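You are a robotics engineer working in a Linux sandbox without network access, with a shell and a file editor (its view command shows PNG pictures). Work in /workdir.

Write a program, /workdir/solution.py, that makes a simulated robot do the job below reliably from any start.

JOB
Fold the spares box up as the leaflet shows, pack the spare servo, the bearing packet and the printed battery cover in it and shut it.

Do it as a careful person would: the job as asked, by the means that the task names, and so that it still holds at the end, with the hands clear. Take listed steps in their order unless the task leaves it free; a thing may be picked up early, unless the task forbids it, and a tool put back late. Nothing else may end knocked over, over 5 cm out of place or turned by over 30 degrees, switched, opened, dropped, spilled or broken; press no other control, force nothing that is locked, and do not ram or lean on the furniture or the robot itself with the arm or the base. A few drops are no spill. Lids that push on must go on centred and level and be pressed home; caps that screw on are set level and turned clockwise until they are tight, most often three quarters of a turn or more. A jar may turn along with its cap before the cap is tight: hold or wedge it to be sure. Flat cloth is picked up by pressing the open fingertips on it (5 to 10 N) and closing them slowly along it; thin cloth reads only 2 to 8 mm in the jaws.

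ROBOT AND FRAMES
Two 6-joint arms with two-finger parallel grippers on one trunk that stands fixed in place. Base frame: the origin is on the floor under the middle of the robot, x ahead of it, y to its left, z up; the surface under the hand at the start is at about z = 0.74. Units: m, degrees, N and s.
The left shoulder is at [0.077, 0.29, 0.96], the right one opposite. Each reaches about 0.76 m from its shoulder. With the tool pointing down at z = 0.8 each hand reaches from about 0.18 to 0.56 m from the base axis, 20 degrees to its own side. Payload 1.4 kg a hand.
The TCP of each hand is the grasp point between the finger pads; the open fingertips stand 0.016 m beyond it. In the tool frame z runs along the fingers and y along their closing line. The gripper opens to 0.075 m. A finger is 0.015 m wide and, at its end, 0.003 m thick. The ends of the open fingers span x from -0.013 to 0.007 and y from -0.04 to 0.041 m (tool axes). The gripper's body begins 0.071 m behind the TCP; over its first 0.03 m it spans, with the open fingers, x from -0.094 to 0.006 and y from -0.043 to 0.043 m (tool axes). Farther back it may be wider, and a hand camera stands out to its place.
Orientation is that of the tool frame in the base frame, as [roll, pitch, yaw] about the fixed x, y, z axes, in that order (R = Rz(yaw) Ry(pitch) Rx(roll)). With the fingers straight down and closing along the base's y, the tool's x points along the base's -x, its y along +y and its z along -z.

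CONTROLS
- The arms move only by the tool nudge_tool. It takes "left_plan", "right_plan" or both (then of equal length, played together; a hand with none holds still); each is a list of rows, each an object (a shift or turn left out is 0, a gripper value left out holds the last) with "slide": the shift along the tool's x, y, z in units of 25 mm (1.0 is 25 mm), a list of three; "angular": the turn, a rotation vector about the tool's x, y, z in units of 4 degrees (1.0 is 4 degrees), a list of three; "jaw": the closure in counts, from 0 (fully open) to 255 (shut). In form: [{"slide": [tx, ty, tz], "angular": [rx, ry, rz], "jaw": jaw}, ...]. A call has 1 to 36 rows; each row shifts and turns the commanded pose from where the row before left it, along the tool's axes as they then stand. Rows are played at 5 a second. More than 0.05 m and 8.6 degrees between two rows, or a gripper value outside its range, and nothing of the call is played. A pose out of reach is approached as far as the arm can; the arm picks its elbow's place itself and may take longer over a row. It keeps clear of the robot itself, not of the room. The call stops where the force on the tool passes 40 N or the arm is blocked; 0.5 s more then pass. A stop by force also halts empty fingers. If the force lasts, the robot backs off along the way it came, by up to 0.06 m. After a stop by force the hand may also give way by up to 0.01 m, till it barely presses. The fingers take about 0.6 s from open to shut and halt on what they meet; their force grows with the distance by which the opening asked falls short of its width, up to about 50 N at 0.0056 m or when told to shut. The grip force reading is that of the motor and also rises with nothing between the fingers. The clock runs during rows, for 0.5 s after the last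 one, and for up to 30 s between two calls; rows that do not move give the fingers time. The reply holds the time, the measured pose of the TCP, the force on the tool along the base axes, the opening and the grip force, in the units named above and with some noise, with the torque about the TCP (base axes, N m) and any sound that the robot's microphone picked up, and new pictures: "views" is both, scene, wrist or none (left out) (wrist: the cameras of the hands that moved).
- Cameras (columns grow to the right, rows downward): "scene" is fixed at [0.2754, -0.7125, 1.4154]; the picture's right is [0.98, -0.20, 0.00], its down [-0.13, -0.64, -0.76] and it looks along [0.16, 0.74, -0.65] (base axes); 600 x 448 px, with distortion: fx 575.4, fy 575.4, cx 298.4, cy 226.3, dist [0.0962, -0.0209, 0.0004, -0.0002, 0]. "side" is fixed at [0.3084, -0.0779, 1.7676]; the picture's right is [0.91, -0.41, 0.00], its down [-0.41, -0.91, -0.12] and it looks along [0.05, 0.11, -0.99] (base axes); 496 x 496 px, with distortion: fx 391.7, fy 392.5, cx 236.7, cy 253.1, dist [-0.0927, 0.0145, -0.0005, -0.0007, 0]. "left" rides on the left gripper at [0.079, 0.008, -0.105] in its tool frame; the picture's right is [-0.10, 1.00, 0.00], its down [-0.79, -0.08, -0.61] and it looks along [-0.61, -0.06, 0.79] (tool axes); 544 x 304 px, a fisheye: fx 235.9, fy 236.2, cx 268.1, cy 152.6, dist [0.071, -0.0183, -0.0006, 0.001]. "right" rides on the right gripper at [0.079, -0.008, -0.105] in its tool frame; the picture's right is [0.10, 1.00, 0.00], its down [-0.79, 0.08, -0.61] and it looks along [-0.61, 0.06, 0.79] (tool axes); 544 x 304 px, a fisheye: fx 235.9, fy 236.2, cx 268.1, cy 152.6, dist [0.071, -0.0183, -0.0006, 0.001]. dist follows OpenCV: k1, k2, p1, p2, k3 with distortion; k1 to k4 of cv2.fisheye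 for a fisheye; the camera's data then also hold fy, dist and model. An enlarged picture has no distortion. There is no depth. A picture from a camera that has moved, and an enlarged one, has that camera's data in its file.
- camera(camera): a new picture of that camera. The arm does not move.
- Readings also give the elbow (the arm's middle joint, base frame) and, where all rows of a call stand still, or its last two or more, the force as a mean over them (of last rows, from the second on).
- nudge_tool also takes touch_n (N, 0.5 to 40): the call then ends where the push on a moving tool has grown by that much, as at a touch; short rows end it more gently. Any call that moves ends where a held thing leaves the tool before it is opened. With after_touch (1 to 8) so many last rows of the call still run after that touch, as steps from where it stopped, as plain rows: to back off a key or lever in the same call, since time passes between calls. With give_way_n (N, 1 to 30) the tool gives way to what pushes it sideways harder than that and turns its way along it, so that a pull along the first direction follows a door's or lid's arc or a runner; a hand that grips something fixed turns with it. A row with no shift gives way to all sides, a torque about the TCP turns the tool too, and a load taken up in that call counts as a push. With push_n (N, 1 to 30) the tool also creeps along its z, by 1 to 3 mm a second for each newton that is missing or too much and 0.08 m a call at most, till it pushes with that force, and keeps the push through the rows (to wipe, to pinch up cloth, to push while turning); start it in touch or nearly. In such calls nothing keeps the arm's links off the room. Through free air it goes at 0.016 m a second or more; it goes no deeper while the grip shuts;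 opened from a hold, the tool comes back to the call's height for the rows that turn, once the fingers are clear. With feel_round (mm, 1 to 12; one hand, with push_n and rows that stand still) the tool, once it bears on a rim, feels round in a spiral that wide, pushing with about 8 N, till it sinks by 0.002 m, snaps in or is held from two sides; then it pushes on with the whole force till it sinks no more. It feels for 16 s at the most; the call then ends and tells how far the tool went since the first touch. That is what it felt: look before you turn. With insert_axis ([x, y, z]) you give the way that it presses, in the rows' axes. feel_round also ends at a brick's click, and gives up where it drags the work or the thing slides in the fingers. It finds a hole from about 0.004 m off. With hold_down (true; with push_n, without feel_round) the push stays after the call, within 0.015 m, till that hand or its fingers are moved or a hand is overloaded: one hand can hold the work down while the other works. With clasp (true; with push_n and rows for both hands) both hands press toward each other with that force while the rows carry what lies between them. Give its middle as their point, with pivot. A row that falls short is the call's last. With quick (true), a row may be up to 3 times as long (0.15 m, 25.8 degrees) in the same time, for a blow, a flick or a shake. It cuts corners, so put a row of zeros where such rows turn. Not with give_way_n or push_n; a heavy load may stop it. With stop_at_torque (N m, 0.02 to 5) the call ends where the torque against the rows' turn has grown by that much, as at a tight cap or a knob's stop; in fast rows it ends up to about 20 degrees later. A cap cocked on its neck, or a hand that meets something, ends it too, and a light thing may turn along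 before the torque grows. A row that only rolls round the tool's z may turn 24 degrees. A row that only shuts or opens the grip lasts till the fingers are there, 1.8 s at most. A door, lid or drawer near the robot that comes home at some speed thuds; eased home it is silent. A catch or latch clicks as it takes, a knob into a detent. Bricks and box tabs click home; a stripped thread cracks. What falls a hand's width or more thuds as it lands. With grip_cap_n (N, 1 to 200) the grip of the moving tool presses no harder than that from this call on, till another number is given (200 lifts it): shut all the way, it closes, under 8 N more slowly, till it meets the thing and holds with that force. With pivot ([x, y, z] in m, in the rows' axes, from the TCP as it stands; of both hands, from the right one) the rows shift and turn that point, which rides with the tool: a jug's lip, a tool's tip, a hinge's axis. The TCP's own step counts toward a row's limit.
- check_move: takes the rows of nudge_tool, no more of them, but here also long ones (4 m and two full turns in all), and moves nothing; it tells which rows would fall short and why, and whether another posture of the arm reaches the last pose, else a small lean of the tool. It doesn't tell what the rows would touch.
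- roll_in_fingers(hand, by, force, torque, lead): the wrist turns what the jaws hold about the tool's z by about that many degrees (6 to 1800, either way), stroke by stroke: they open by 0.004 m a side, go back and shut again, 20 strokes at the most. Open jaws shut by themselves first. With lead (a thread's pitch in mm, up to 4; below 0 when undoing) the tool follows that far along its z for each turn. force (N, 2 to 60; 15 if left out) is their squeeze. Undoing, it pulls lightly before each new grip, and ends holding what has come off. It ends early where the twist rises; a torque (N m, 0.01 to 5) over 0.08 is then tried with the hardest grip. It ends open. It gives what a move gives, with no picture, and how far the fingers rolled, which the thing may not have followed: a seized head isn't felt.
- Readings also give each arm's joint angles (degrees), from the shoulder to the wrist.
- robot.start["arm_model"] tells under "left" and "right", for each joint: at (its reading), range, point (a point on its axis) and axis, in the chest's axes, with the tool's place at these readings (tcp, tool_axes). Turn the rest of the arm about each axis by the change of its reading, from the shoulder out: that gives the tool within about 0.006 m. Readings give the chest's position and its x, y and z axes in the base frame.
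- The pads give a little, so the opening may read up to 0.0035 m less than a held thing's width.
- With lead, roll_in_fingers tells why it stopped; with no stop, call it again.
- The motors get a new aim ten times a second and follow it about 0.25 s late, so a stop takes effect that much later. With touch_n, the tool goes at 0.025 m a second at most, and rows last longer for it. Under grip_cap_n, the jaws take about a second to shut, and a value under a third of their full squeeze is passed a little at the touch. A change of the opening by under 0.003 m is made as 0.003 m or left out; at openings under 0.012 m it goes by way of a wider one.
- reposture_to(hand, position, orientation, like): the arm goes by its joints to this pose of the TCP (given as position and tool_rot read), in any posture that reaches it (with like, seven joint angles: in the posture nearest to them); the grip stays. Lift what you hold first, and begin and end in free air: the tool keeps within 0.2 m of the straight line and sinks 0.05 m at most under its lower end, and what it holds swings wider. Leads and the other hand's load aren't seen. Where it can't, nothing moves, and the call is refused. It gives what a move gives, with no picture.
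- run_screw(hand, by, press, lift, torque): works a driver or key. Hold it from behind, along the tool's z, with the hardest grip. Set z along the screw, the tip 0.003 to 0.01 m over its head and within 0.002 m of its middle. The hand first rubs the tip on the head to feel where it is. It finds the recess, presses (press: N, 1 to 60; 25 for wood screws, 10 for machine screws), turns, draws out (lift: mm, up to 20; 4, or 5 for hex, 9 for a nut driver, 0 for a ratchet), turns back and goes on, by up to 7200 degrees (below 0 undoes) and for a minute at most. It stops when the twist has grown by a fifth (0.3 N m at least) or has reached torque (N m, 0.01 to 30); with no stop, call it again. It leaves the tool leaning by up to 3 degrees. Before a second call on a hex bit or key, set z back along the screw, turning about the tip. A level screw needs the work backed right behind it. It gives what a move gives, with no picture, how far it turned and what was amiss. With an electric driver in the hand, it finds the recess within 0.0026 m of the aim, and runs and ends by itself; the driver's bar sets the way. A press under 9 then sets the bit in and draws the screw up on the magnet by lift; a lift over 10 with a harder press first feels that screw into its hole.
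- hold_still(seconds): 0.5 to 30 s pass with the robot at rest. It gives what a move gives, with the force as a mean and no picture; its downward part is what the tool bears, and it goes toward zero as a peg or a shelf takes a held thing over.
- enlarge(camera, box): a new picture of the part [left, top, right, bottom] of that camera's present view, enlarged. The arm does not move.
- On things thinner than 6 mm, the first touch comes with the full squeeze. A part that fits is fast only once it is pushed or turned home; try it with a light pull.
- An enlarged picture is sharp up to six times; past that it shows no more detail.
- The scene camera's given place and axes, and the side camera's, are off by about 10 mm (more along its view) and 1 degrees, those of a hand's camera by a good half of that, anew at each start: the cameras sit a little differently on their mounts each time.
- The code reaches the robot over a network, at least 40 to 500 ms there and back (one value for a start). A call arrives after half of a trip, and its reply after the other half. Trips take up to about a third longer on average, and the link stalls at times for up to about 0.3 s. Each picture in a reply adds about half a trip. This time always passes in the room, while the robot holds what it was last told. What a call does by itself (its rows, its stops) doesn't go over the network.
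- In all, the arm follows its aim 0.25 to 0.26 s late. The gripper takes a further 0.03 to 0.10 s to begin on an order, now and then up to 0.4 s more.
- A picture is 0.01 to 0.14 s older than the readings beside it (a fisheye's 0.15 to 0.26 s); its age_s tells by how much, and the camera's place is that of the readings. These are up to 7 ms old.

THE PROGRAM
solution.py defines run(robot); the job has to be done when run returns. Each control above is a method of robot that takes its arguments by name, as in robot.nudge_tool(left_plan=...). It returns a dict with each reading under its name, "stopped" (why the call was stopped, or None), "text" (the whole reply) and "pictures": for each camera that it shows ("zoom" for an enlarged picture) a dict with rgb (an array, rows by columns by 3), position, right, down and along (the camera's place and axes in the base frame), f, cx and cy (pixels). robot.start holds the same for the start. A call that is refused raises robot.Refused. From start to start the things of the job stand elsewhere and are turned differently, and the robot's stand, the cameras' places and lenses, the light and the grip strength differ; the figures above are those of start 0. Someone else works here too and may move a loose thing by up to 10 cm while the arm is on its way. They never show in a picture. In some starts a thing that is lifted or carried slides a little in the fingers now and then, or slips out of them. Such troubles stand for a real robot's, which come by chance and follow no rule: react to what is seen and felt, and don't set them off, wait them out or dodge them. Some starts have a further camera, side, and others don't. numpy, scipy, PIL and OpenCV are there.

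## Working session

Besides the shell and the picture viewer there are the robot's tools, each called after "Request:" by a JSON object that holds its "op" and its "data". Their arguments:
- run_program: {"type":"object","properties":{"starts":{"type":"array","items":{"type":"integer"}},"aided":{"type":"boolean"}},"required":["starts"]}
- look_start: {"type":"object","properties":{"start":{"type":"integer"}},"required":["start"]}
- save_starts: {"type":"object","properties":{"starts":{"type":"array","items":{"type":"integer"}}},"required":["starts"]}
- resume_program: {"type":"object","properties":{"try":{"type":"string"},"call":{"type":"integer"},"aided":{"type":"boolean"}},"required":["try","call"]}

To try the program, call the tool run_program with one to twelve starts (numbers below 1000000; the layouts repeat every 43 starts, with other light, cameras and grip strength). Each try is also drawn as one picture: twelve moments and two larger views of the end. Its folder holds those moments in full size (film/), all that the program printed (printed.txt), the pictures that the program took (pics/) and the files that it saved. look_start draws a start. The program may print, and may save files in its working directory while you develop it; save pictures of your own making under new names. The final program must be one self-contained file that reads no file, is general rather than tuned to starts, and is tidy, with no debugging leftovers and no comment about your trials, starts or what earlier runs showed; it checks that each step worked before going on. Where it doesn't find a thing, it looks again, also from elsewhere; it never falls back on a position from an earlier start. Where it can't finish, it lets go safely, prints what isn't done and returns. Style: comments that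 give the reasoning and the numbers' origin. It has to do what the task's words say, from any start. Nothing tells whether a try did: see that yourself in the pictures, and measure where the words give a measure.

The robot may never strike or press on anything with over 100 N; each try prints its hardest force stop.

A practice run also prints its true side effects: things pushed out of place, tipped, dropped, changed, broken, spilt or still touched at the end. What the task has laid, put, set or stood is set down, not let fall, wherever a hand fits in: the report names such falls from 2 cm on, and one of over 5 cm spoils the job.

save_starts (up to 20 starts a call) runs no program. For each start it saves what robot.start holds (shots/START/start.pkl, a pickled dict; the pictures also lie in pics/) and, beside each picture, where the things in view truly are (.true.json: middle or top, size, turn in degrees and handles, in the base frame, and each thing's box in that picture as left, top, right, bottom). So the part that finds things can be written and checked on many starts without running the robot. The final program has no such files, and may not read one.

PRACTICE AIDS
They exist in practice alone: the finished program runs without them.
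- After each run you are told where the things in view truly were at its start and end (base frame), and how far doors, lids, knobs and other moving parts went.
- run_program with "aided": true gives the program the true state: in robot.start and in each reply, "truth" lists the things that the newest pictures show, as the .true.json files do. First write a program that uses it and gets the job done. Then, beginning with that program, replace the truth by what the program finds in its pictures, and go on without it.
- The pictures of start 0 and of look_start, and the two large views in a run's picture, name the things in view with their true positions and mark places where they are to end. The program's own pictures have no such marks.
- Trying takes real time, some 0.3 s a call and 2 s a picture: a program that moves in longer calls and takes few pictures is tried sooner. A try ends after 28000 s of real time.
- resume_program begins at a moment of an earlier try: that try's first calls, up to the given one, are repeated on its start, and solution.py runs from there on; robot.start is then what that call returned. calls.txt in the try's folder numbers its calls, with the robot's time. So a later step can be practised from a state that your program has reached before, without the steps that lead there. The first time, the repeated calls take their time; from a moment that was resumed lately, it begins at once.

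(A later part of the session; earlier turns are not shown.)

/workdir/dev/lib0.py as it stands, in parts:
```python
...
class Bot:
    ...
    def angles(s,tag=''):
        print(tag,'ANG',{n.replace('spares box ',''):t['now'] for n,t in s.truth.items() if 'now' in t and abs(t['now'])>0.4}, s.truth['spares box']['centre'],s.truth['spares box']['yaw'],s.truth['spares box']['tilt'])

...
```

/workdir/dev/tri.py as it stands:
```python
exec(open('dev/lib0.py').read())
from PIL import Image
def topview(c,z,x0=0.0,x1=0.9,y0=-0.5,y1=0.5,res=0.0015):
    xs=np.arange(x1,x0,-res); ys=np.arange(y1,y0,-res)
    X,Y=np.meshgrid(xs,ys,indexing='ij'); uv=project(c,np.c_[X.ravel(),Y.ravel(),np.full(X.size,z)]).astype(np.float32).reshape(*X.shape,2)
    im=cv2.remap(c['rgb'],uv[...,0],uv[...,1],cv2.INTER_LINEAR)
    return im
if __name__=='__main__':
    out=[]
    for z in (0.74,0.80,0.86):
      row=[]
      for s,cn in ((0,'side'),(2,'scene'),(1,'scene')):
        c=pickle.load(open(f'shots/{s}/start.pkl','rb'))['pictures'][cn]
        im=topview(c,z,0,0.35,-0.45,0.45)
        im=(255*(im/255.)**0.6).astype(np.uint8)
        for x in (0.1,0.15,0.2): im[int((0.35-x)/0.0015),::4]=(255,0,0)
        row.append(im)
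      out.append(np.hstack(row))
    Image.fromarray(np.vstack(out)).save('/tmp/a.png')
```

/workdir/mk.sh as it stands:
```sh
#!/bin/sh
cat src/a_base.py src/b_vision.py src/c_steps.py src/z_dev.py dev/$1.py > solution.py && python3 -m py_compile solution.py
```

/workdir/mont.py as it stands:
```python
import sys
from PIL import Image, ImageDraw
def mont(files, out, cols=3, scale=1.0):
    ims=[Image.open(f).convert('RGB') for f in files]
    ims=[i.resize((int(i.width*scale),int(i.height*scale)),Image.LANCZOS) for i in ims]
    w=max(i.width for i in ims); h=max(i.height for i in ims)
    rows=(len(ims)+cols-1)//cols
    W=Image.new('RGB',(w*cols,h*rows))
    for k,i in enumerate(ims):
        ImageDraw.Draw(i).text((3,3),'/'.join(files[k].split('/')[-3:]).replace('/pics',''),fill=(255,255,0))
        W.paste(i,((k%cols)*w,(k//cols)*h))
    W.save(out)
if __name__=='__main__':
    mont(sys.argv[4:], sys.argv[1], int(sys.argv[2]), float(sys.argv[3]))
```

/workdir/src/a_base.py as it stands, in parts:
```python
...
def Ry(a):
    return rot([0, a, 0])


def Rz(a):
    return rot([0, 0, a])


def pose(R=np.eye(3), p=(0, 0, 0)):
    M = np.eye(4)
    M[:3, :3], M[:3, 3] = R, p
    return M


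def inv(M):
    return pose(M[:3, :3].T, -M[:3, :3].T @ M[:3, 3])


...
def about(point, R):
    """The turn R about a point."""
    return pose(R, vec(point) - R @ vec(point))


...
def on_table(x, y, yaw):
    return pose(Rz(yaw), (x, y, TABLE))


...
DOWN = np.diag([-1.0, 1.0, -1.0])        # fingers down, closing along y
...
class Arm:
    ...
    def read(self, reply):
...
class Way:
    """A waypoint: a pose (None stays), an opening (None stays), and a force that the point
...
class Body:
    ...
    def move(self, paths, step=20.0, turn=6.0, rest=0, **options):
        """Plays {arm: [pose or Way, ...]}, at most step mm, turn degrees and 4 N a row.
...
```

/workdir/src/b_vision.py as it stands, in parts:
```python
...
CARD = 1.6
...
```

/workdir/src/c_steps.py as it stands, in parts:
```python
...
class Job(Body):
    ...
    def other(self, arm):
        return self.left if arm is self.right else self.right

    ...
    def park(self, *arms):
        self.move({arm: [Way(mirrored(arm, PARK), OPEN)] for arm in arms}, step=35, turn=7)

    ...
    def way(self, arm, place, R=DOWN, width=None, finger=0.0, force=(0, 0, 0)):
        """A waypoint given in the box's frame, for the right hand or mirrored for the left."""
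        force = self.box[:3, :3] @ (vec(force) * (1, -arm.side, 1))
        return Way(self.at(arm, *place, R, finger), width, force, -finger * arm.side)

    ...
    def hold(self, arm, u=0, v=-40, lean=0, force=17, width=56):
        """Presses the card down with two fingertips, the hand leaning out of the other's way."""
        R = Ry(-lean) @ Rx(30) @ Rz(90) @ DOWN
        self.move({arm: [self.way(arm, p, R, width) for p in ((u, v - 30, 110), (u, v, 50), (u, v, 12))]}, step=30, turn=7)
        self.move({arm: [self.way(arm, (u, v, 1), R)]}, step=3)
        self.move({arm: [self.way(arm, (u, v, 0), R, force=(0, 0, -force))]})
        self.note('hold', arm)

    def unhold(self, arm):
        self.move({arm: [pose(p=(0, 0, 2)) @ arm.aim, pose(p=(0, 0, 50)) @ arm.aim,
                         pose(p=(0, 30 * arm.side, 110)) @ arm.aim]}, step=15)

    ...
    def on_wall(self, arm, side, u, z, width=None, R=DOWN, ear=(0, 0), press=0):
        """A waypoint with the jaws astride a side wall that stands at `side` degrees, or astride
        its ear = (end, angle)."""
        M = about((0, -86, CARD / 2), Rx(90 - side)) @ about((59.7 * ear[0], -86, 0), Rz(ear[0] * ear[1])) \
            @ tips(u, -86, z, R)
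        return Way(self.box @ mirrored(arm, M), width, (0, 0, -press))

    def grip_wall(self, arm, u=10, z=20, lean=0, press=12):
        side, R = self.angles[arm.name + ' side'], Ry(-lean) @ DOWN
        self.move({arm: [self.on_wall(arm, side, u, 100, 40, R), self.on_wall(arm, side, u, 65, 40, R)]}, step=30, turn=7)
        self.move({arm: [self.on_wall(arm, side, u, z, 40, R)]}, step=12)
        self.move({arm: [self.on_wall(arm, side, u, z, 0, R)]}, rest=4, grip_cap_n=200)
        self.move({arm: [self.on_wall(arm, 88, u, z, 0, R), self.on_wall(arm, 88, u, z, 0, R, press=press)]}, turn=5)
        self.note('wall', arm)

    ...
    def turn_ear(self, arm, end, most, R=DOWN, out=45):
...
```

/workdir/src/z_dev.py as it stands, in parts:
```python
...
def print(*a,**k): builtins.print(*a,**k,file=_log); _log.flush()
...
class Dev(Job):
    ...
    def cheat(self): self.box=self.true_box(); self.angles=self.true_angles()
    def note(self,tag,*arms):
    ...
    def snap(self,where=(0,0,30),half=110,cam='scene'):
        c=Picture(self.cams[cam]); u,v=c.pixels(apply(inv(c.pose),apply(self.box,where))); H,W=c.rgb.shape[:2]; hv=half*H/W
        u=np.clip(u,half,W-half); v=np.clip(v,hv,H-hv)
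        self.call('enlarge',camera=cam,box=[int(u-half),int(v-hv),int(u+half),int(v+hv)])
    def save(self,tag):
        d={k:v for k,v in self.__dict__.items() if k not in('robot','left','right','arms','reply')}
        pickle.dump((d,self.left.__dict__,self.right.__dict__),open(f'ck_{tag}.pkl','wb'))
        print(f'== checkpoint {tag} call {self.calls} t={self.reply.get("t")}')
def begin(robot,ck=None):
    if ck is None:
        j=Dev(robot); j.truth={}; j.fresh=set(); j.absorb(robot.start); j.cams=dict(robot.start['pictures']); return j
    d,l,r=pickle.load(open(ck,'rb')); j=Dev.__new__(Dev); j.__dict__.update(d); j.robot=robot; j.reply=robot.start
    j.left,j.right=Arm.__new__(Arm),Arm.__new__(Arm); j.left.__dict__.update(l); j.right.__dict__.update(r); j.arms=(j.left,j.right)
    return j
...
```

Request:
{"op": "resume_program", "data": {"try": "028_start6", "call": 63, "aided": true}}

```text
start 6: the program ran to its end; ended at 331 s after 69 calls; force stops 0; side effects: none; picture: runs/029_start6/film.png
truly, at the start (base frame, m): spares box middle [0.373, 0.037, 0.741], turned -91.0 degrees; spare servo middle [0.334, 0.242, 0.75], turned -49.0 degrees; spares box inside top [0.374, 0.037, 0.742], turned -91.0 degrees; bearing packet middle [0.511, 0.222, 0.749], turned 95.0 degrees; printed battery cover middle [0.392, -0.167, 0.749], turned 151.0 degrees; spares box right front ear middle [0.281, -0.074, 0.741], turned to -0.0 degrees (shut 90.0, open 0.0); spares box left side middle [0.375, 0.15, 0.741], turned to -0.0 degrees (shut 90.0, open 0.0); spares box left front ear middle [0.286, 0.152, 0.741], turned to -0.0 degrees (shut 90.0, open 0.0); spares box right side middle [0.37, -0.076, 0.741], turned to -0.0 degrees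 (shut 90.0, open 0.0); spares box front wall middle [0.284, 0.039, 0.741], turned to -0.0 degrees (shut 90.0, open 0.0); spares box wall top middle [0.254, 0.04, 0.741], turned to -0.0 degrees (shut 90.0, open 0.0); spares box inner wall middle [0.225, 0.04, 0.741], turned to -0.0 degrees (shut 90.0, open 0.0); spares box left back ear middle [0.464, 0.148, 0.741], turned to 0.0 degrees (shut 90.0, open 0.0); white tray middle [0.465, 0.405, 0.758], turned -90.0 degrees; spares box right back ear middle [0.459, -0.077, 0.741], turned to 0.0 degrees (shut 90.0, open 0.0); orange plug middle [0.345, -0.262, 0.746], turned -90.0 degrees
truly, at the end (base frame, m): spares box middle [0.355, 0.036, 0.741], turned -117.0 degrees; spare servo middle [0.335, 0.241, 0.75], turned -48.0 degrees; spares box inside top [0.356, 0.035, 0.742], turned -117.0 degrees; bearing packet middle [0.511, 0.222, 0.749], turned 95.0 degrees; printed battery cover middle [0.425, -0.191, 0.749], turned 143.0 degrees; spares box left front ear middle [0.315, 0.145, 0.771], turned to 30.2 degrees (shut 90.0, open 0.0); spares box left side middle [0.397, 0.12, 0.767], turned to 72.9 degrees (shut 90.0, open 0.0); spares box left back ear middle [0.439, 0.068, 0.775], turned to 88.8 degrees (shut 90.0, open 0.0); spares box front wall middle [0.275, 0.076, 0.741], turned to 0.1 degrees (shut 90.0, open 0.0); orange plug middle [0.345, -0.262, 0.746], turned -90.0 degrees; spares box wall top middle [0.249, 0.09, 0.741], turned to 0.9 degrees (shut 90.0, open 0.0); spares box inner wall middle [0.223, 0.103, 0.742], turned to -0.0 degrees (shut 90.0, open 0.0); yellow plug middle [0.3, -0.382, 0.746], turned -90.0 degrees; red plug middle [0.435, -0.262, 0.746], turned -90.0 degrees; spares box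 back wall middle [0.434, -0.005, 0.741], turned to -0.0 degrees (shut 90.0, open 0.0); blue plug middle [0.39, -0.382, 0.746], turned -90.0 degrees
truly, parts that move: spares box right front ear turns from 90 (shut) to 0 (open) degrees: -0 at the start, -3 to 60 on the way, 29 at the end; spares box left side turns from 90 (shut) to 0 (open) degrees: -0 at the start, -0 to 139.2 on the way, 72.9 at the end; spares box left front ear turns from 90 (shut) to 0 (open) degrees: -0 at the start, -3.2 to 64.3 on the way, 30.2 at the end; spares box right side turns from 90 (shut) to 0 (open) degrees: -0 at the start, -0 to 139.1 on the way, 72.4 at the end; spares box front wall turns from 90 (shut) to 0 (open) degrees: -0 at the start, -0 to 1.5 on the way, 0.1 at the end; spares box wall top turns from 90 (shut) to 0 (open) degrees: -0 at the start, -0 to 1.3 on the way, 0.9 at the end; spares box inner wall turns from 90 (shut) to 0 (open) degrees: -0 at the start, -0 to -0 on the way, -0 at the end; spares box left back ear turns from 90 (shut) to 0 (open) degrees: 0 at the start, -3.2 to 172 on the way, 88.8 at the end
```

```bash
cd /workdir; ./lg 200; python3 mont.py /tmp/a.png 3 0.8 $(ls -d runs/* | tail -1)/pics/*zoom.png
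```

```text
# runs/029_start6
 66 hold       Lbe=-1 Lfe=-1 Ls=72 Rbe=-1 Rfe=-1 Rs=72 | dbox[0. 0. 0.] z0 t0 | R[-94.5 -43.3   2.1] lag[ 7.  3. -2.  1. -1. -0.] w30 g0 F[-2. -2. 25.]
 69 gripped    Lbe=-1 Lfe=-1 Ls=72 Rbe?=-1 Rfe=-1 Rs=72 | dbox[0. 0. 0.] z0 t0 | L[87.4 91.8 21.4] lag[ 2.  2.  1.  1. -1. -0.] w1 g52 F[-0.  0.  1.]
 70 turned     Lbe=119 Lfe=-1 Ls=82 Rbe?=-1 Rfe=-1 Rs=72 | dbox[0. 0. 0.] z0 t0 | L[45.2 62.9 27.4] lag[-1.  0. -0.  0.  0. -0.] w1 g52 F[ 0. -0. -1.]
 72 ear        Lbe=62 Lfe=-1 Ls=73 Rbe?=-1 Rfe=-1 Rs=72 | dbox[0. 0. 0.] z0 t0 | L[74.  87.1 88.9] lag[-1. -1.  0.  0. -0. -0.] w24 g0 F[ 2.  0. -0.]
 74 ear c      bk=-1 fr=1 Lbe=139 Lfe=-1 Ls=67 Rbe?=-1 Rfe=-1 Rs=72 | dbox[0. 0. 0.] z1 t1 | L[28.2 83.  26.3] lag[-2. -0. -0. -0.  0. -0.] w50 g0 F[ 3. -1. -1.]
 75 ear d      Lbe=172 Lfe=-1 Ls=88 Rbe?=-1 Rfe=-1 Rs=72 | dbox[0. 0. 0.] z0 t0 | L[22.7 86.5 26. ] lag[-1.  3.  0.  1.  0. -0.] w8 g16 F[-2. -1. -0.]
 76 ear        Lbe=89 Lfe=-1 Ls=70 Rbe?=-1 Rfe=-1 Rs=72 | dbox[0. 1. 0.] z0 t0 | L[71.8 79.2 89.2] lag[ 0. -2.  1. -0. -0.  0.] w58 g0 F[ 1. -1. -1.]
 82 hold       Lbe=89 Lfe=-1 Ls=70 Rbe?=-1 Rfe=-1 Rs=72 | dbox[-0. -1.  0.] z0 t0 | L[-93.5  44.8   2.3] lag[ 5. -4. -2. -1. -1. -0.] w30 g0 F[-2.  3. 27.]
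 85 gripped    Lbe?=89 Lfe=-1 Ls=70 Rbe=-1 Rfe=-1 Rs=72 | dbox[-0.  -1.  -0.3] z0 t0 | R[ 88.6 -91.8  21.3] lag[ 2. -0.  1. -1. -0.  0.] w1 g52 F[-1. -2.  4.]
 86 turned     Lbe=89 Lfe=-1 Ls=70 Rbe=120 Rfe=-1 Rs=83 | dbox[-0.  -1.  -0.3] z0 t0 | R[ 46.3 -62.6  27.8] lag[-1.  1. -1.  0.  0.  0.] w1 g52 F[1. 1. 0.]
 88 ear        Lbe=89 Lfe=-1 Ls=70 Rbe=62 Rfe=-1 Rs=72 | dbox[-0.  -1.  -0.3] z0 t0 | R[ 72.6 -87.1  87.1] lag[ 1.  2.  2.  0. -0.  0.] w24 g0 F[ 3.  2. -1.]
 90 ear c      bk=-2 fr=2 Lbe=89 Lfe=-1 Ls=70 Rbe=61 Rfe?=-1 Rs=66 top=1 | dbox[-6.1 -5.9 -3.7] z2 t1 | R[ 70.3 -70.   30.6] lag[-34.  -2.  -5.  -1.   7.   0.] w48 g4 F[6. 0. 0.]
 91 ear d      bk=-2 fr=2 Lbe?=89 Lfe=-1 Ls=70 lid=-1 Rbe=23 Rfe=-1 Rs=93 top=1 | dbox[-19.2 -17.8 -12.5] z1 t1 | R[ 89.7 -65.6  28.5] lag[-32.  13.  -3.   2.   7.  -0.] w6 g8 F[ 6. -4. -1.]
 92 ear        bk=-1 fr=1 Lbe=88 Lfe=-1 Ls=70 Rbe=50 Rfe?=-1 Rs=72 top=1 | dbox[-19.2 -17.8 -12.6] z1 t1 | R[103.6 -43.9  87.3] lag[-1.  5.  3.  1.  0.  0.] w56 g0 F[-0.  0. -2.]
== checkpoint back call 95 t=237.6
 98 hold       Lbe=96 Lfe=-1 Ls=70 Rbe=50 Rfe?=-1 Rs=72 top?=1 | dbox[0.  0.  0.1] z0 t0 | L[94.3 40.2  0.7] lag[ 4. -1. -1. -1. -1.  0.] w30 g0 F[ 1. -1. 20.]
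101 gripped    Lbe=96 Lfe?=-1 Ls=70 Rbe=50 Rfe=-1 Rs=72 top=1 | dbox[0. 0. 0.] z0 t0 | R[-108.2  -94.1   21.1] lag[ 3. -1.  1. -1. -0. -0.] w1 g52 F[-0. -0.  3.]
102 turned     bk=2 Lbe=100 Lfe?=-1 Ls=70 Rbe=50 Rfe=60 Rs=82 top=1 | dbox[ 0.   0.  -0.1] z2 t2 | R[-81.6 -49.3  32.3] lag[ 3.  0. -4. -2. -2. -5.] w1 g52 F[-4. -1.  4.]
104 ear        Lbe=96 Lfe?=-1 Ls=70 Rbe=50 Rfe=29 Rs=73 top=1 | dbox[0. 0. 0.] z0 t0 | R[-96.7 -88.7  89.3] lag[-2. -0. -1. -0.  0.  0.] w24 g0 F[-0.  2. -1.]
   NOTE 105 None ["right hand out of reach, approached as far as the arm can: row 20 (row 20: the arm would meet the robot's body; short by 0.003 m and 2.0 degrees)"]
   NOTE 106 None ["right hand out of reach, approached as far as the arm can: row 1 (row 1: the arm would meet the robot's body; short by 0.004 m and 2.0 degrees)"]
   NOTE 107 None ["right hand out of reach, approached as far as the arm can: row 1 (row 1: the arm would meet the robot's body; short by 0.006 m and 3.0 degrees)"]
107 gripped    Lbe=96 Lfe?=-1 Ls=70 Rbe=50 Rfe=29 Rs=73 top?=1 | dbox[0. 0. 0.] z0 t0 | R[ -88.1 -135.5   93.6] lag[0. 0. 0. 0. 0. 0.] w30 g0 F[-1.  1.  1.]
   NOTE 108 None ["right hand out of reach, approached as far as the arm can: row 2 (row 2: the arm would meet the robot's body; short by 0.004 m and 1.0 degrees)"]
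108 turned     Lbe=96 Lfe?=-1 Ls=70 Rbe=50 Rfe=29 Rs=73 top?=1 | dbox[0. 0. 0.] z0 t0 | R[ -86.4 -133.9   86.7] lag[0. 0. 0. 0. 0. 0.] w27 g0 F[-2.  0.  0.]
110 ear        Lbe=102 Lfe?=-1 Ls=73 lid=1 Rbe=50 Rfe=29 Rs=73 top?=1 | dbox[ -7.5  36.1 -14.3] z0 t0 | R[ -14.5 -110.    94.6] lag[-2. -1. -1. -0. -1.  1.] w24 g0 F[ 0.  0. -1.]
116 hold       Lbe=89 Lfe?=-1 Ls=73 Rbe=49 Rfe=29 Rs=72 top?=1 | dbox[1. 1. 0.] z0 t0 | R[ 92.6 -43.2  -0.1] lag[ 5. -1.  0. -0. -1.  0.] w30 g0 F[-1. -1. 20.]
119 gripped    Lbe=89 Lfe=-1 Ls=72 lid=1 Rbe=49 Rfe?=29 Rs=72 top=1 | dbox[0. 0. 0.] z0 t0 | L[-108.7   91.    21.6] lag[ 5.  0.  1.  0. -1. -0.] w1 g53 F[1. 1. 4.]
120 turned     Lbe=89 Lfe=64 Ls=82 lid=1 Rbe=49 Rfe?=29 Rs=72 top=1 | dbox[0. 0. 0.] z0 t0 | L[-81.2  45.6  29.1] lag[ 3.  1. -0.  1. -0.  0.] w1 g52 F[ 0. -1. -2.]
122 ear        Lbe=89 Lfe=30 Ls=73 lid=1 Rbe=49 Rfe?=29 Rs=72 top=1 | dbox[0. 0. 0.] z0 t0 | L[-98.8  89.4  90.4] lag[ 0. -0. -2.  0.  0.  0.] w25 g0 F[-0. -0. -2.]
125 gripped    Lbe=89 Lfe=30 Ls=73 lid=1 Rbe=49 Rfe?=29 Rs=72 top=1 | dbox[0. 0. 0.] z0 t0 | L[-115.7  102.1   29.6] lag[  4. -35.  -0.  47.   7.  31.] w0 g35 F[-1.  1.  1.]
   NOTE 126 None ['left hand out of reach, approached as far as the arm can: row 7 (row 7: joint 6 at its end (1 is at the shoulder); short by 0.007 m and 5.0 degrees)', 'the left forearm leant on som
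126 turned     Lbe=89 Lfe=30 Ls=73 lid=1 Rbe=49 Rfe?=29 Rs=72 top=1 | dbox[0. 0. 0.] z0 t0 | L[-90.2  99.3  45.2] lag[0. 0. 0. 0. 0. 0.] w0 g35 F[-0. -1.  7.]
   NOTE 127 stopped in row 4 (left hand): the arm was blocked (forearm on something outside); the commanded pose is now the measured one ['the left forearm leant on something, up to 38 N', 'hardest pr
   NOTE 128 stopped in row 8 (left hand): the arm was blocked (forearm on something outside); the commanded pose is now the measured one ['the left forearm leant on something, up to 33 N', 'hardest pr
128 ear        Lbe=89 Lfe=30 Ls=73 Rbe=49 Rfe?=29 Rs=72 top?=1 | dbox[2.  2.  0.3] z0 t0 | L[-44.3 121.9  80.2] lag[0. 0. 0. 0. 0. 0.] w11 g0 F[ 1. -0.  1.]
   NOTE 129 stopped in row 4 (left hand): the arm was blocked (forearm on something outside); the commanded pose is now the measured one ['the left forearm leant on something, up to 19 N', 'hardest pr
   NOTE 130 None ['the left forearm leant on something, up to 4 N', 'hardest press of base, trunk or arm so far: 37 N']
   NOTE 131 None ['hardest press of base, trunk or arm so far: 37 N']
132 end        Lbe=89 Lfe=30 Ls=73 Rbe?=49 Rfe?=29 Rs?=72 top=1 | dbox[2.  2.  0.3] z0 t0
== checkpoint ears call 132 t=None
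```

View /tmp/a.png

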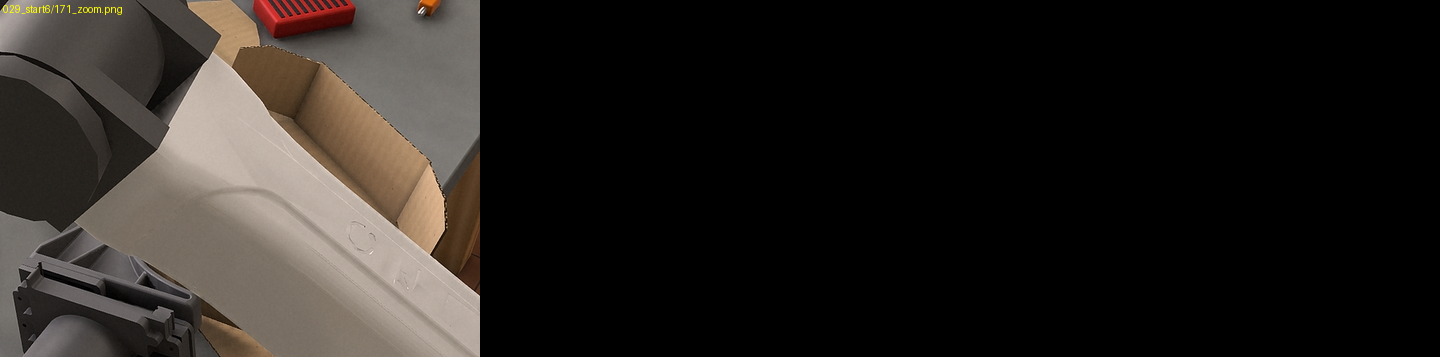

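```bash
cd /workdir; cat dev/lay.py; python3 - <<'E'
import json,glob
for s in range(20):
    T={}
    for f in glob.glob(f'shots/{s}/pics/*.true.json'):
        for t in json.load(open(f))['things']: T[t['name']]=t
    b=T.get('spares box'); tr=T.get('white tray')
    print(s,b['centre'][:2],b['yaw']+90,'tray',tr and tr['centre'][:2],[T[n]['centre'][:2] if n in T else None for n in('spare servo','bearing packet','printed battery cover')], len(glob.glob(f'shots/{s}/pics/*side.png')))
print(sorted(T))
E
```

```text
import sys
exec(open('dev/tri.py').read().split("if __name__")[0].replace("exec(open('dev/lib0.py').read())","exec(open('dev/lib0.py').read().split('import builtins')[0])"))
ims=[]
for s in map(int,sys.argv[1:]):
    c=pickle.load(open(f'shots/{s}/start.pkl','rb'))['pictures']['side']
    im=topview(c,0.74,0.1,0.9,-0.55,0.55,0.0025)
    im=(255*(im/255.)**0.7).astype(np.uint8).copy()
    for x in (0.2,0.4,0.6,0.8): im[int((0.9-x)/0.0025),::6]=(255,0,0)
    for y in (-0.4,-0.2,0,0.2,0.4): im[::6,int((0.55-y)/0.0025)]=(255,0,0)
    cv2.putText(im,str(s),(5,20),0,0.7,(255,255,0),2)
    ims.append(im)
Image.fromarray(np.vstack([np.hstack(ims[i:i+4]) for i in range(0,len(ims),4)])).save('/tmp/a.png')
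0 [0.364, -0.033] -16.0 tray None [[0.254, 0.191], [0.397, 0.179], [0.354, -0.241]] 1
1 [0.391, 0.093] 0.0 tray None [[0.327, 0.283], [0.438, 0.278], [0.293, -0.112]] 1
2 [0.308, 0.034] -7.0 tray [0.365, 0.355] [[0.231, 0.191], [0.33, 0.208], [0.316, -0.186]] 1
3 [0.349, 0.038] 29.0 tray [0.365, 0.405] [[0.279, 0.243], [0.39, 0.245], [0.258, -0.188]] 1
4 [0.331, -0.039] -12.0 tray None [[0.287, 0.201], [0.386, 0.155], [0.284, -0.198]] 1
5 [0.477, -0.084] -6.0 tray [0.515, 0.255] [[0.356, 0.074], [0.542, 0.099], [0.466, -0.293]] 1
6 [0.373, 0.037] -1.0 tray [0.465, 0.405] [[0.334, 0.242], [0.511, 0.222], [0.392, -0.167]] 1
7 [0.383, 0.081] 3.0 tray [0.365, 0.355] [[0.199, 0.134], [0.326, 0.212], [0.272, -0.228]] 1
8 [0.336, 0.021] 32.0 tray None [[0.307, 0.2], [0.406, 0.205], [0.376, -0.231]] 1
9 [0.466, 0.041] -25.0 tray None [[0.406, 0.229], [0.695, 0.123], [0.487, -0.18]] 1
10 [0.414, -0.074] 19.0 tray [0.415, 0.305] [[0.353, 0.14], [0.482, 0.156], [0.322, -0.289]] 1
11 [0.369, 0.061] 29.0 tray None [[0.316, 0.241], [0.58, 0.241], [0.475, -0.143]] 1
12 [0.367, 0.016] 17.0 tray None [[0.38, 0.191], [0.488, 0.203], [0.426, -0.181]] 1
13 [0.373, -0.063] -32.0 tray None [[0.27, 0.148], [0.512, 0.093], [0.311, -0.278]] 1
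14 [0.328, 0.016] -21.0 tray [0.415, 0.355] [[0.269, 0.178], [0.571, 0.186], [0.27, -0.217]] 1
15 [0.38, -0.007] -23.0 tray [0.365, 0.355] [[0.264, 0.201], [0.407, 0.2], [0.3, -0.211]] 1
16 [0.36, 0.077] 6.0 tray None [[0.261, 0.242], [0.441, 0.235], [0.469, -0.127]] 1
17 [0.362, 0.011] -28.0 tray None [[0.54, 0.193], [0.46, 0.192], [0.383, -0.212]] 1
18 [0.339, 0.016] -18.0 tray None [[0.302, 0.189], [0.502, 0.186], [0.325, -0.23]] 1
19 [0.408, -0.087] 24.0 tray None [[0.241, 0.122], [0.507, 0.135], [0.393, -0.267]] 1
['bearing packet', 'printed battery cover', 'red plug', 'spare servo', 'spares box', 'spares box back wall', 'spares box front wall', 'spares box inner wall', 'spares box inside', 'spares box left back ear', 'spares box left front ear', 'spares box left side', 'spares box right back ear', 'spares box right front ear', 'spares box right side', 'spares box wall top']
```

```bash
cd /workdir; python3 dev/lay.py 0 2 4 5 7 8 9 10 13 14 17 18
```

```text
(no output)
```

View /tmp/a.png

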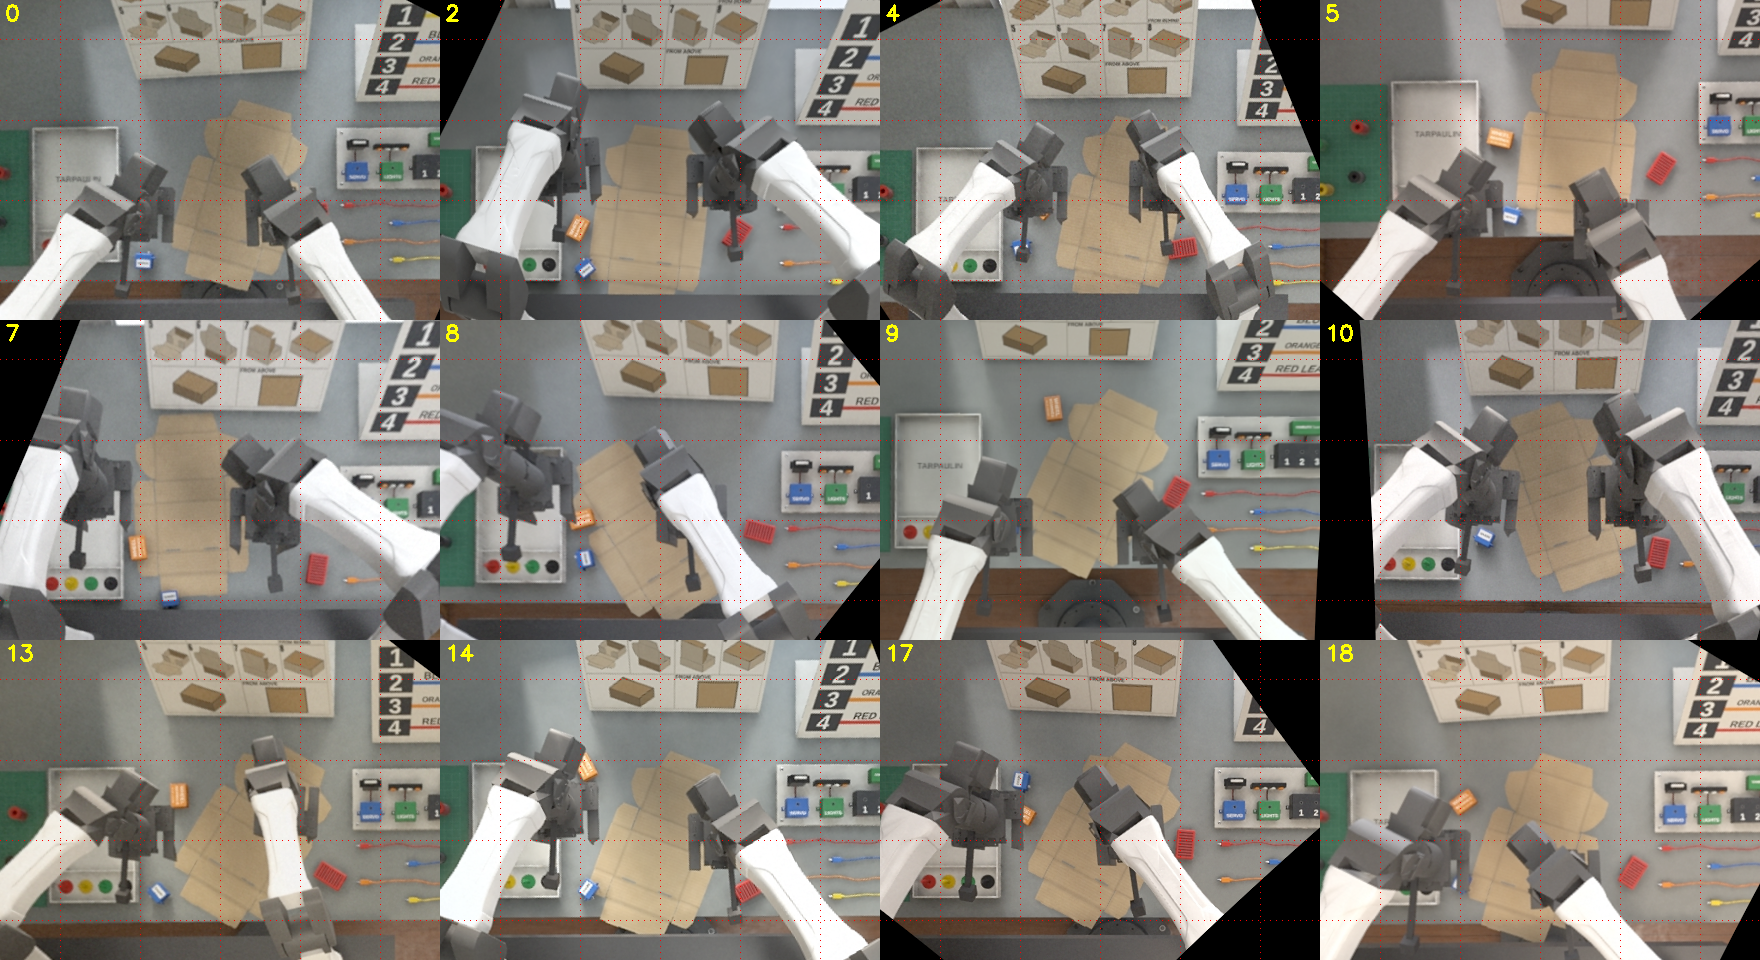

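```bash
cd /workdir
python3 - <<'E'
s=open('src/c_steps.py').read()
a=s.index('    def grip_wall(self')
s=s[:a]+'''    def turn_ear(self, arm, end, start, most, R=DOWN, out=45):
        """Takes an ear by its faces, the jaws set for `start` degrees, and turns it to `most`."""
        name = f"{arm.name} {'back' if end > 0 else 'front'} ear"
        side, first = self.angles[arm.name + ' side'], self.angles.get(name, 0)

        def jaws(side, angle, z, width, askew=0):
            return self.on_wall(arm, side, end * (59.7 + out), z, width, Rz(end * askew) @ R, (end, angle))

        self.move({arm: [self.way(arm, (70 * end, -90, 110)), jaws(side, first, 100, 44, start - first),
                         jaws(side, first, 70, 44, start - first)]}, step=30, turn=8)
        self.move({arm: [jaws(side, first, 24, 44, start - first)]}, step=12)
        self.move({arm: [jaws(side, start, 24, 0)]}, step=3, rest=4, grip_cap_n=200)
        self.note('gripped', arm)
        self.move({arm: [jaws(83, a, 24, 0) for a in np.linspace(start, most, int((most - start) / 6) + 1)]}, turn=7, rest=2)
        self.note('turned', arm)
        rest = 0.545 * (most - 7.5)
        self.move({arm: [jaws(80, a, 24, 0) for a in np.linspace(most, rest, int((most - rest) / 7) + 1)]}, turn=8)
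        self.move({arm: [jaws(side, rest, 24, 24), jaws(side, rest, 24, 24), jaws(side, rest, 85, 24)]}, step=18)
        self.note('ear', arm)

    def pinch_ear(self, arm, end):
        wall = -86 - 54 * np.cos(np.radians(self.angles[arm.name + ' side']))

        def jaws(inward, width, z=26, outer=wall - 7, push=0):
            return self.way(arm, (end * (60 - inward), outer, z), DOWN, width, -width / 2, (-end * push, 0, 0))

        self.move({arm: [jaws(-45, 42, 95), jaws(-45, 42)]}, step=18, turn=8)
        self.move({arm: [jaws(-20, 42), jaws(5, 44, push=2.5), jaws(38, 44, push=2)]}, step=6)
        self.note('ear c', arm)
        self.move({arm: [jaws(40, 24, outer=-92), jaws(42, 0, outer=-89)]}, step=6, rest=4, grip_cap_n=25)
        self.note('ear d', arm)
        self.move({arm: [jaws(38, 42), jaws(5, 46), jaws(-14, 46), jaws(-14, 46, 95)]}, step=12)
        self.note('ear', arm)

    def crease_front(self, goal, most=75):
        """Both hands take the sides and tip the box onto its front wall."""
        R, side = Ry(10) @ DOWN, {arm: self.angles[arm.name + ' side'] for arm in self.arms}

        def both(legs, **options):
            self.move({arm: legs(arm) for arm in self.arms}, **options)

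        both(lambda arm: [self.on_wall(arm, side[arm], 10, z, 40, R) for z in (100, 65)], step=30, turn=7)
        both(lambda arm: [self.on_wall(arm, side[arm], 10, 20, 40, R)], step=12)
        both(lambda arm: [self.on_wall(arm, side[arm], 10, 20, 0, R)], rest=4, grip_cap_n=200)
        both(lambda arm: [self.on_wall(arm, 85, 10, 20, 0, R)])
        self.note('walls', *self.arms)
        held = {arm: inv(self.box) @ arm.aim for arm in self.arms}

        def tipped(arm, box, angle):
            M = box @ pose(p=(120 * (1 - np.cos(np.radians(angle))), 0, 0)) @ about((-62, 0, CARD / 2), Ry(-angle))
            return Way(M @ held[arm], force=(0, 0, -angle / 40))

        both(lambda arm: [tipped(arm, self.box, a) for a in np.linspace(0, most, 19)], rest=2)
        self.note('tipped', *self.arms)
        both(lambda arm: [tipped(arm, goal, a) for a in np.linspace(most, 0, 16)], rest=1)
        self.box = goal
        both(lambda arm: [self.on_wall(arm, 75, 10, z, w, R) for z, w in ((20, 0), (20, 36), (20, 36), (95, 36))])
        self.note('creased', *self.arms)
'''
open('src/c_steps.py','w').write(s)
E
cat > dev/x6.py <<'E'
def experiment(robot):
    j=begin(robot,'/workdir/runs/028_start6/ck_sides.pkl'); L,R=j.arms
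    for arm in (L,R):
        o=j.other(arm); j.cheat(); j.hold(o,-88,width=30,force=22)
        j.cheat(); j.turn_ear(arm,1,0,120,out=30)
        j.cheat(); j.pinch_ear(arm,1)
        j.park(arm); j.unhold(o); j.park(o)
    j.save('back')
    for arm in (R,L):
        o=j.other(arm); j.cheat(); j.hold(o,112,width=30,force=22)
        j.cheat(); j.turn_ear(arm,-1,0,60)
        j.cheat(); j.turn_ear(arm,-1,55,167,Rz(180)@DOWN,42)
        j.park(arm); j.unhold(o); j.park(o)
    j.snap(); j.note('end'); j.save('ears')
    j.cheat(); j.crease_front(on_table(375,0,0)); j.park(L,R); j.snap(); j.note('end'); j.save('tipped')
E
./mk.sh x6
```

```text
(no output)
```

Request:
{"op": "resume_program", "data": {"try": "028_start6", "call": 63, "aided": true}}

```text
start 6: the program ran to its end; ended at 368 s after 78 calls; force stops 0; side effects: none; picture: runs/030_start6/film.png
truly, at the start (base frame, m): spares box middle [0.373, 0.037, 0.741], turned -91.0 degrees; spare servo middle [0.334, 0.242, 0.75], turned -49.0 degrees; spares box inside top [0.374, 0.037, 0.742], turned -91.0 degrees; bearing packet middle [0.511, 0.222, 0.749], turned 95.0 degrees; printed battery cover middle [0.392, -0.167, 0.749], turned 151.0 degrees; spares box right front ear middle [0.281, -0.074, 0.741], turned to -0.0 degrees (shut 90.0, open 0.0); spares box left side middle [0.375, 0.15, 0.741], turned to -0.0 degrees (shut 90.0, open 0.0); spares box left front ear middle [0.286, 0.152, 0.741], turned to -0.0 degrees (shut 90.0, open 0.0); spares box right side middle [0.37, -0.076, 0.741], turned to -0.0 degrees (shut 90.0, open 0.0); spares box front wall middle [0.284, 0.039, 0.741], turned to -0.0 degrees (shut 90.0, open 0.0); spares box wall top middle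 [0.254, 0.04, 0.741], turned to -0.0 degrees (shut 90.0, open 0.0); spares box inner wall middle [0.225, 0.04, 0.741], turned to -0.0 degrees (shut 90.0, open 0.0); spares box left back ear middle [0.464, 0.148, 0.741], turned to 0.0 degrees (shut 90.0, open 0.0); white tray middle [0.465, 0.405, 0.758], turned -90.0 degrees; spares box right back ear middle [0.459, -0.077, 0.741], turned to 0.0 degrees (shut 90.0, open 0.0); orange plug middle [0.345, -0.262, 0.746], turned -90.0 degrees
truly, at the end (base frame, m): spares box middle [0.39, 0.005, 0.741], turned -89.0 degrees; spare servo middle [0.334, 0.242, 0.75], turned -49.0 degrees; spares box inside top [0.391, 0.005, 0.742], turned -89.0 degrees; bearing packet middle [0.511, 0.222, 0.749], turned 95.0 degrees; printed battery cover middle [0.456, -0.169, 0.749], turned 150.0 degrees; orange plug middle [0.345, -0.262, 0.746], turned -90.0 degrees; yellow plug middle [0.3, -0.382, 0.746], turned -90.0 degrees; red plug middle [0.435, -0.262, 0.746], turned -90.0 degrees; blue plug middle [0.39, -0.382, 0.746], turned -90.0 degrees; spares box left side middle [0.388, 0.099, 0.767], turned to 73.3 degrees (shut 90.0, open 0.0); spares box right side middle [0.391, -0.089, 0.767], turned to 73.0 degrees (shut 90.0, open 0.0); spares box right front ear middle [0.329, -0.062, 0.775], turned to 85.8 degrees (shut 90.0, open 0.0); spares box left front ear middle [0.327, 0.07, 0.775], turned to 85.8 degrees (shut 90.0, open 0.0); white tray middle [0.465, 0.405, 0.758], turned -90.0 degrees; spares box left back ear middle [0.45, 0.072, 0.775], turned to 86.6 degrees (shut 90.0, open 0.0); spares box right back ear middle [0.455, -0.06, 0.775], turned to 82.0 degrees (shut 90.0, open 0.0)
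truly, parts that move: spares box right front ear turns from 90 (shut) to 0 (open) degrees: -0 at the start, -1 to 163.3 on the way, 85.8 at the end; spares box left side turns from 90 (shut) to 0 (open) degrees: -0 at the start, -0 to 88 on the way, 73.3 at the end; spares box left front ear turns from 90 (shut) to 0 (open) degrees: -0 at the start, -1 to 163.2 on the way, 85.8 at the end; spares box right side turns from 90 (shut) to 0 (open) degrees: -0 at the start, -0 to 88.1 on the way, 73 at the end; spares box front wall turns from 90 (shut) to 0 (open) degrees: -0 at the start, -0 to 75.5 on the way, 35.5 at the end; spares box wall top turns from 90 (shut) to 0 (open) degrees: -0 at the start, -0 to 1 on the way, 1 at the end; spares box inner wall turns from 90 (shut) to 0 (open) degrees: -0 at the start, -0 to -0 on the way, 0 at the end; spares box left back ear turns from 90 (shut) to 0 (open) degrees: 0 at the start, -1 to 172.1 on the way, 86.6 at the end
```

```bash
cd /workdir; ./lg 250; python3 mont.py /tmp/a.png 2 1 $(ls -d runs/* | tail -1)/pics/*zoom.png
```

```text
# runs/030_start6
 66 hold       Lbe=-1 Lfe=-1 Ls=72 Rbe=-1 Rfe=-1 Rs=72 | dbox[0. 0. 0.] z0 t0 | R[-96.4 -46.7  -2.1] lag[ 8.  7.  2.  1. -2.  0.] w30 g0 F[-3. -2. 26.]
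 69 gripped    Lbe=-1 Lfe=-1 Ls=72 Rbe?=-1 Rfe=-1 Rs=72 | dbox[0. 0. 0.] z0 t0 | L[88.6 91.3 23.8] lag[ 1.  2. -1.  0. -1. -0.] w1 g52 F[ 1. -0.  2.]
 70 turned     Lbe=120 Lfe=-1 Ls=82 Rbe?=-1 Rfe=-1 Rs=72 | dbox[0. 0. 0.] z0 t0 | L[45.6 62.4 29.3] lag[-1.  1. -2. -0.  0. -0.] w1 g52 F[ 2. -1. -0.]
 72 ear        Lbe=62 Lfe=-1 Ls=73 Rbe?=-1 Rfe=-1 Rs=72 | dbox[0. 0. 0.] z0 t0 | L[74.7 86.8 89. ] lag[-1. -0. -0. -0. -0. -0.] w24 g0 F[-3.  1. -1.]
 74 ear c      bk=-1 fr=1 Lbe=158 Lfe=-1 Ls=67 Rbe=-1 Rfe=-1 Rs=72 | dbox[0. 0. 0.] z1 t1 | L[ 9.5 91.4 24.4] lag[12. -5.  2. -1. -3. -0.] w45 g0 F[ 4. -2. -0.]
 75 ear d      Lbe=172 Lfe=-1 Ls=88 Rbe=-1 Rfe=-1 Rs=72 | dbox[0. 0. 0.] z0 t0 | L[16.8 84.8 25.5] lag[ 1.  4.  0.  1. -0. -1.] w8 g28 F[-1. -2. -0.]
 76 ear        bk=-1 Lbe=93 Lfe=-1 Ls=69 Rbe?=-1 Rfe=-1 Rs=72 | dbox[0. 0. 0.] z0 t0 | L[74.8 86.8 94.2] lag[-1. -1.  1. -0. -0.  0.] w47 g0 F[ 1. -1. -2.]
 82 hold       bk=-1 Lbe=93 Lfe=-1 Ls=69 Rbe?=-1 Rfe=-1 Rs=72 | dbox[0. 0. 0.] z0 t0 | L[-96.3  46.5  -1.8] lag[ 8. -7.  2. -1. -2. -0.] w30 g0 F[-3.  2. 27.]
 85 gripped    Lbe?=93 Lfe=-1 Ls=69 Rfe=-1 Rs=72 | dbox[-0.  -1.  -0.3] z0 t0 | R[ 87.5 -90.8  21.2] lag[ 3. -1.  2. -0. -0.  0.] w1 g52 F[ 0. -0.  1.]
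 86 turned     Lbe=93 Lfe=-1 Ls=69 Rbe=120 Rfe=-1 Rs=83 | dbox[-0.  -1.  -0.3] z0 t0 | R[ 47.1 -63.2  27.5] lag[-2.  1. -0.  0.  1.  0.] w1 g52 F[ 4.  2. -1.]
 88 ear        Lbe=93 Lfe=-1 Ls=69 Rbe=62 Rfe=-1 Rs=72 | dbox[-0.  -1.  -0.3] z0 t0 | R[ 72.3 -87.1  87.7] lag[ 2.  1.  1.  0. -0. -0.] w24 g0 F[ 1.  2. -1.]
 90 ear c      bk=-1 fr=1 Lbe=93 Lfe=-1 Ls=69 Rbe=160 Rfe=-1 Rs=67 | dbox[0. 0. 0.] z1 t1 | R[  8.1 -93.1  23.2] lag[14.  6.  3.  1. -3. -0.] w45 g0 F[ 4.  2. -2.]
 91 ear d      Lbe=93 Lfe=-1 Ls=69 Rbe=172 Rfe=-1 Rs=88 | dbox[0. 0. 0.] z0 t0 | R[ 16.9 -84.5  23.3] lag[ 1. -4.  3. -1. -0.  0.] w8 g37 F[-0.  2. -0.]
 92 ear        bk=-1 Lbe=93 Lfe=-1 Ls=69 Rbe=93 Rfe=-1 Rs=68 | dbox[0. 0. 0.] z0 t0 | R[ 73.6 -88.4  93.4] lag[ 0.  2.  2.  0. -1.  0.] w46 g0 F[ 1.  1. -1.]
== checkpoint back call 95 t=239.9
 98 hold       Lbe=93 Lfe?=-1 Ls=69 Rbe=93 Rfe?=-1 Rs=68 | dbox[0. 0. 0.] z0 t0 | L[107.1  42.4  -2.7] lag[ 5. -3.  3. -1. -1.  0.] w30 g0 F[ 0.  1. 25.]
101 gripped    Lbe=93 Lfe?=-1 Ls=69 Rbe=93 Rs=68 | dbox[0. 0. 0.] z0 t0 | R[-109.8  -93.4   19.5] lag[ 5. -1.  3. -0. -1. -0.] w1 g52 F[-0.  0.  3.]
102 turned     Lbe=93 Lfe?=-1 Ls=69 Rbe=93 Rfe=59 Rs=83 | dbox[0. 0. 0.] z1 t0 | R[-85.  -46.5  27.2] lag[ 3. -4.  1. -1. -0. -1.] w1 g52 F[ 1. -1. -1.]
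104 ear        Lbe=93 Lfe?=-1 Ls=69 Rbe=93 Rfe=28 Rs=73 | dbox[0. 0. 0.] z0 t0 | R[-99.3 -98.2  87.2] lag[ 0.  1. -0.  0. -0.  0.] w24 g0 F[-1.  0. -2.]
107 gripped    bk=1 Lbe=93 Lfe?=-1 Ls=69 Rbe=93 Rfe=54 Rs=72 | dbox[ 0.   0.  -0.5] z1 t1 | R[-82.7 -60.3  32.7] lag[-1. -0.  0. -0.  0. -0.] w1 g48 F[-2. -2.  0.]
108 turned     Lbe=93 Lfe?=-1 Lw=1 Ls=69 Rbe=93 Rfe=163 Rs=80 | dbox[ 0.   0.  -0.5] z0 t0 | R[-17.7 -77.6  22.5] lag[-0. -2.  3. -1. -0. -2.] w1 g48 F[ 4.  2. -1.]
110 ear        Lbe=93 Lfe?=-1 Lw=1 Ls=69 Rbe=93 Rfe=87 Rs=73 | dbox[ 0.   0.  -0.5] z0 t0 | R[-62.  -71.7  93. ] lag[ 1.  0.  1. -0. -0.  0.] w24 g0 F[-0. -0. -2.]
116 hold       Lbe=93 Lfe?=-1 Lw=1 Ls=69 Rbe=93 Rfe=87 Rs=73 | dbox[0. 0. 0.] z0 t0 | R[104.1 -41.3  -4.3] lag[ 8.  1.  4.  1. -1.  0.] w30 g0 F[-1. -1. 23.]
119 gripped    Lbe=93 Lw?=1 Ls=68 Rbe=93 Rfe?=87 Rs=73 | dbox[0. 0. 0.] z0 t0 | L[-107.    93.6   22.1] lag[ 2.  1.  0.  1. -0.  0.] w1 g52 F[-1. -0.  2.]
120 turned     Lbe?=93 Lfe=59 Lw?=1 Ls=83 Rbe=93 Rfe=87 Rs=73 | dbox[0. 0. 0.] z0 t0 | L[-84.2  49.9  28.7] lag[ 2.  0. -0.  0. -0.  1.] w1 g52 F[-2.  2.  2.]
122 ear        Lbe=93 Lfe=28 Lw?=1 Ls=73 Rbe=93 Rfe?=87 Rs=73 | dbox[0. 0. 0.] z0 t0 | L[-97.9  97.   88.9] lag[-1. -0. -2.  0.  0.  0.] w24 g0 F[ 0. -0. -1.]
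125 gripped    Lbe=93 Lfe=55 Lw?=1 Ls=72 Rbe=93 Rfe?=87 Rw=1 Rs=73 | dbox[0. 0. 0.] z0 t0 | L[-83.5  60.7  33.2] lag[-0. -1. -0. -0.  0.  0.] w1 g45 F[-2.  2.  1.]
126 turned     Lbe=93 Lfe=163 Lw?=1 Ls=82 Rbe=93 Rfe=87 Rw=1 Rs=73 | dbox[0. 0. 0.] z0 t0 | L[-21.8  77.8  24.4] lag[ 3.  2.  1.  0. -1.  2.] w1 g46 F[ 1. -2.  3.]
128 ear        Lbe=93 Lfe=87 Lw?=1 Ls=73 Rbe=93 Rfe?=87 Rw=1 Rs=73 | dbox[0. 0. 0.] z0 t0 | L[-61.7  71.   95.8] lag[-0. -0. -2.  0.  0. -0.] w24 g0 F[-0.  0. -2.]
132 end        Lbe=93 Lfe=87 Lw?=1 Ls=73 Rbe=93 Rfe=87 Rw?=1 Rs=73 | dbox[-1.  0.  0.] z0 t0
== checkpoint ears call 132 t=None
136 walls      bk=-1 Lbe=87 Lfe=87 Lw=1 Ls=85 Rbe=82 Rfe=87 Rw=1 Rs=84 | dbox[3. 1. 0.] z1 t1 | L[ 6.8 86.  21. ] lag[ 0.  1. -1.  0. -0. -0.] w1 g51 F[-5.  2.  1.] | R[  4.3 -86.9  18.1] lag[ 3. -2.  2. -0. -0. -0.] w1 g52 F[-5. -1.  0.]
137 tipped     bk=-2 fr=76 Lbe=87 Lfe=88 Lw=1 Ls=85 Rbe=82 Rfe=88 Rw?=1 Rs=84 top=1 | dbox[44.  -3.6 -1.4] z60 t75 | L[-19.3  89.   77.1] lag[ 0.  1. -2.  0.  0.  1.] w1 g52 F[0. 1. 4.] | R[-16.5 -88.   73. ] lag[ 2.  2.  2. -0.  0.  1.] w1 g52 F[ 0.
139 creased    fr=36 Lbe=87 Lfe=86 Lw?=1 Ls=73 Rbe=82 Rfe=86 Rw?=1 Rs=73 top=1 | dbox[1.5 0.5 0.3] z0 t0 | L[  9.6 110.4  91.8] lag[-0. -1.  0.  0. -0. -0.] w36 g0 F[ 0.  0. -1.] | R[   5.8 -109.9   90.8] lag[ 2. -1.  1. -0. -1.  0.] w36 g0 F[ 1.  1.
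141 end        fr?=36 Lbe=87 Lfe=86 Lw?=1 Ls=73 Rbe=82 Rfe=86 Rw?=1 Rs=73 top?=1 | dbox[1.5 0.5 0.3] z0 t0
== checkpoint tipped call 141 t=None
```

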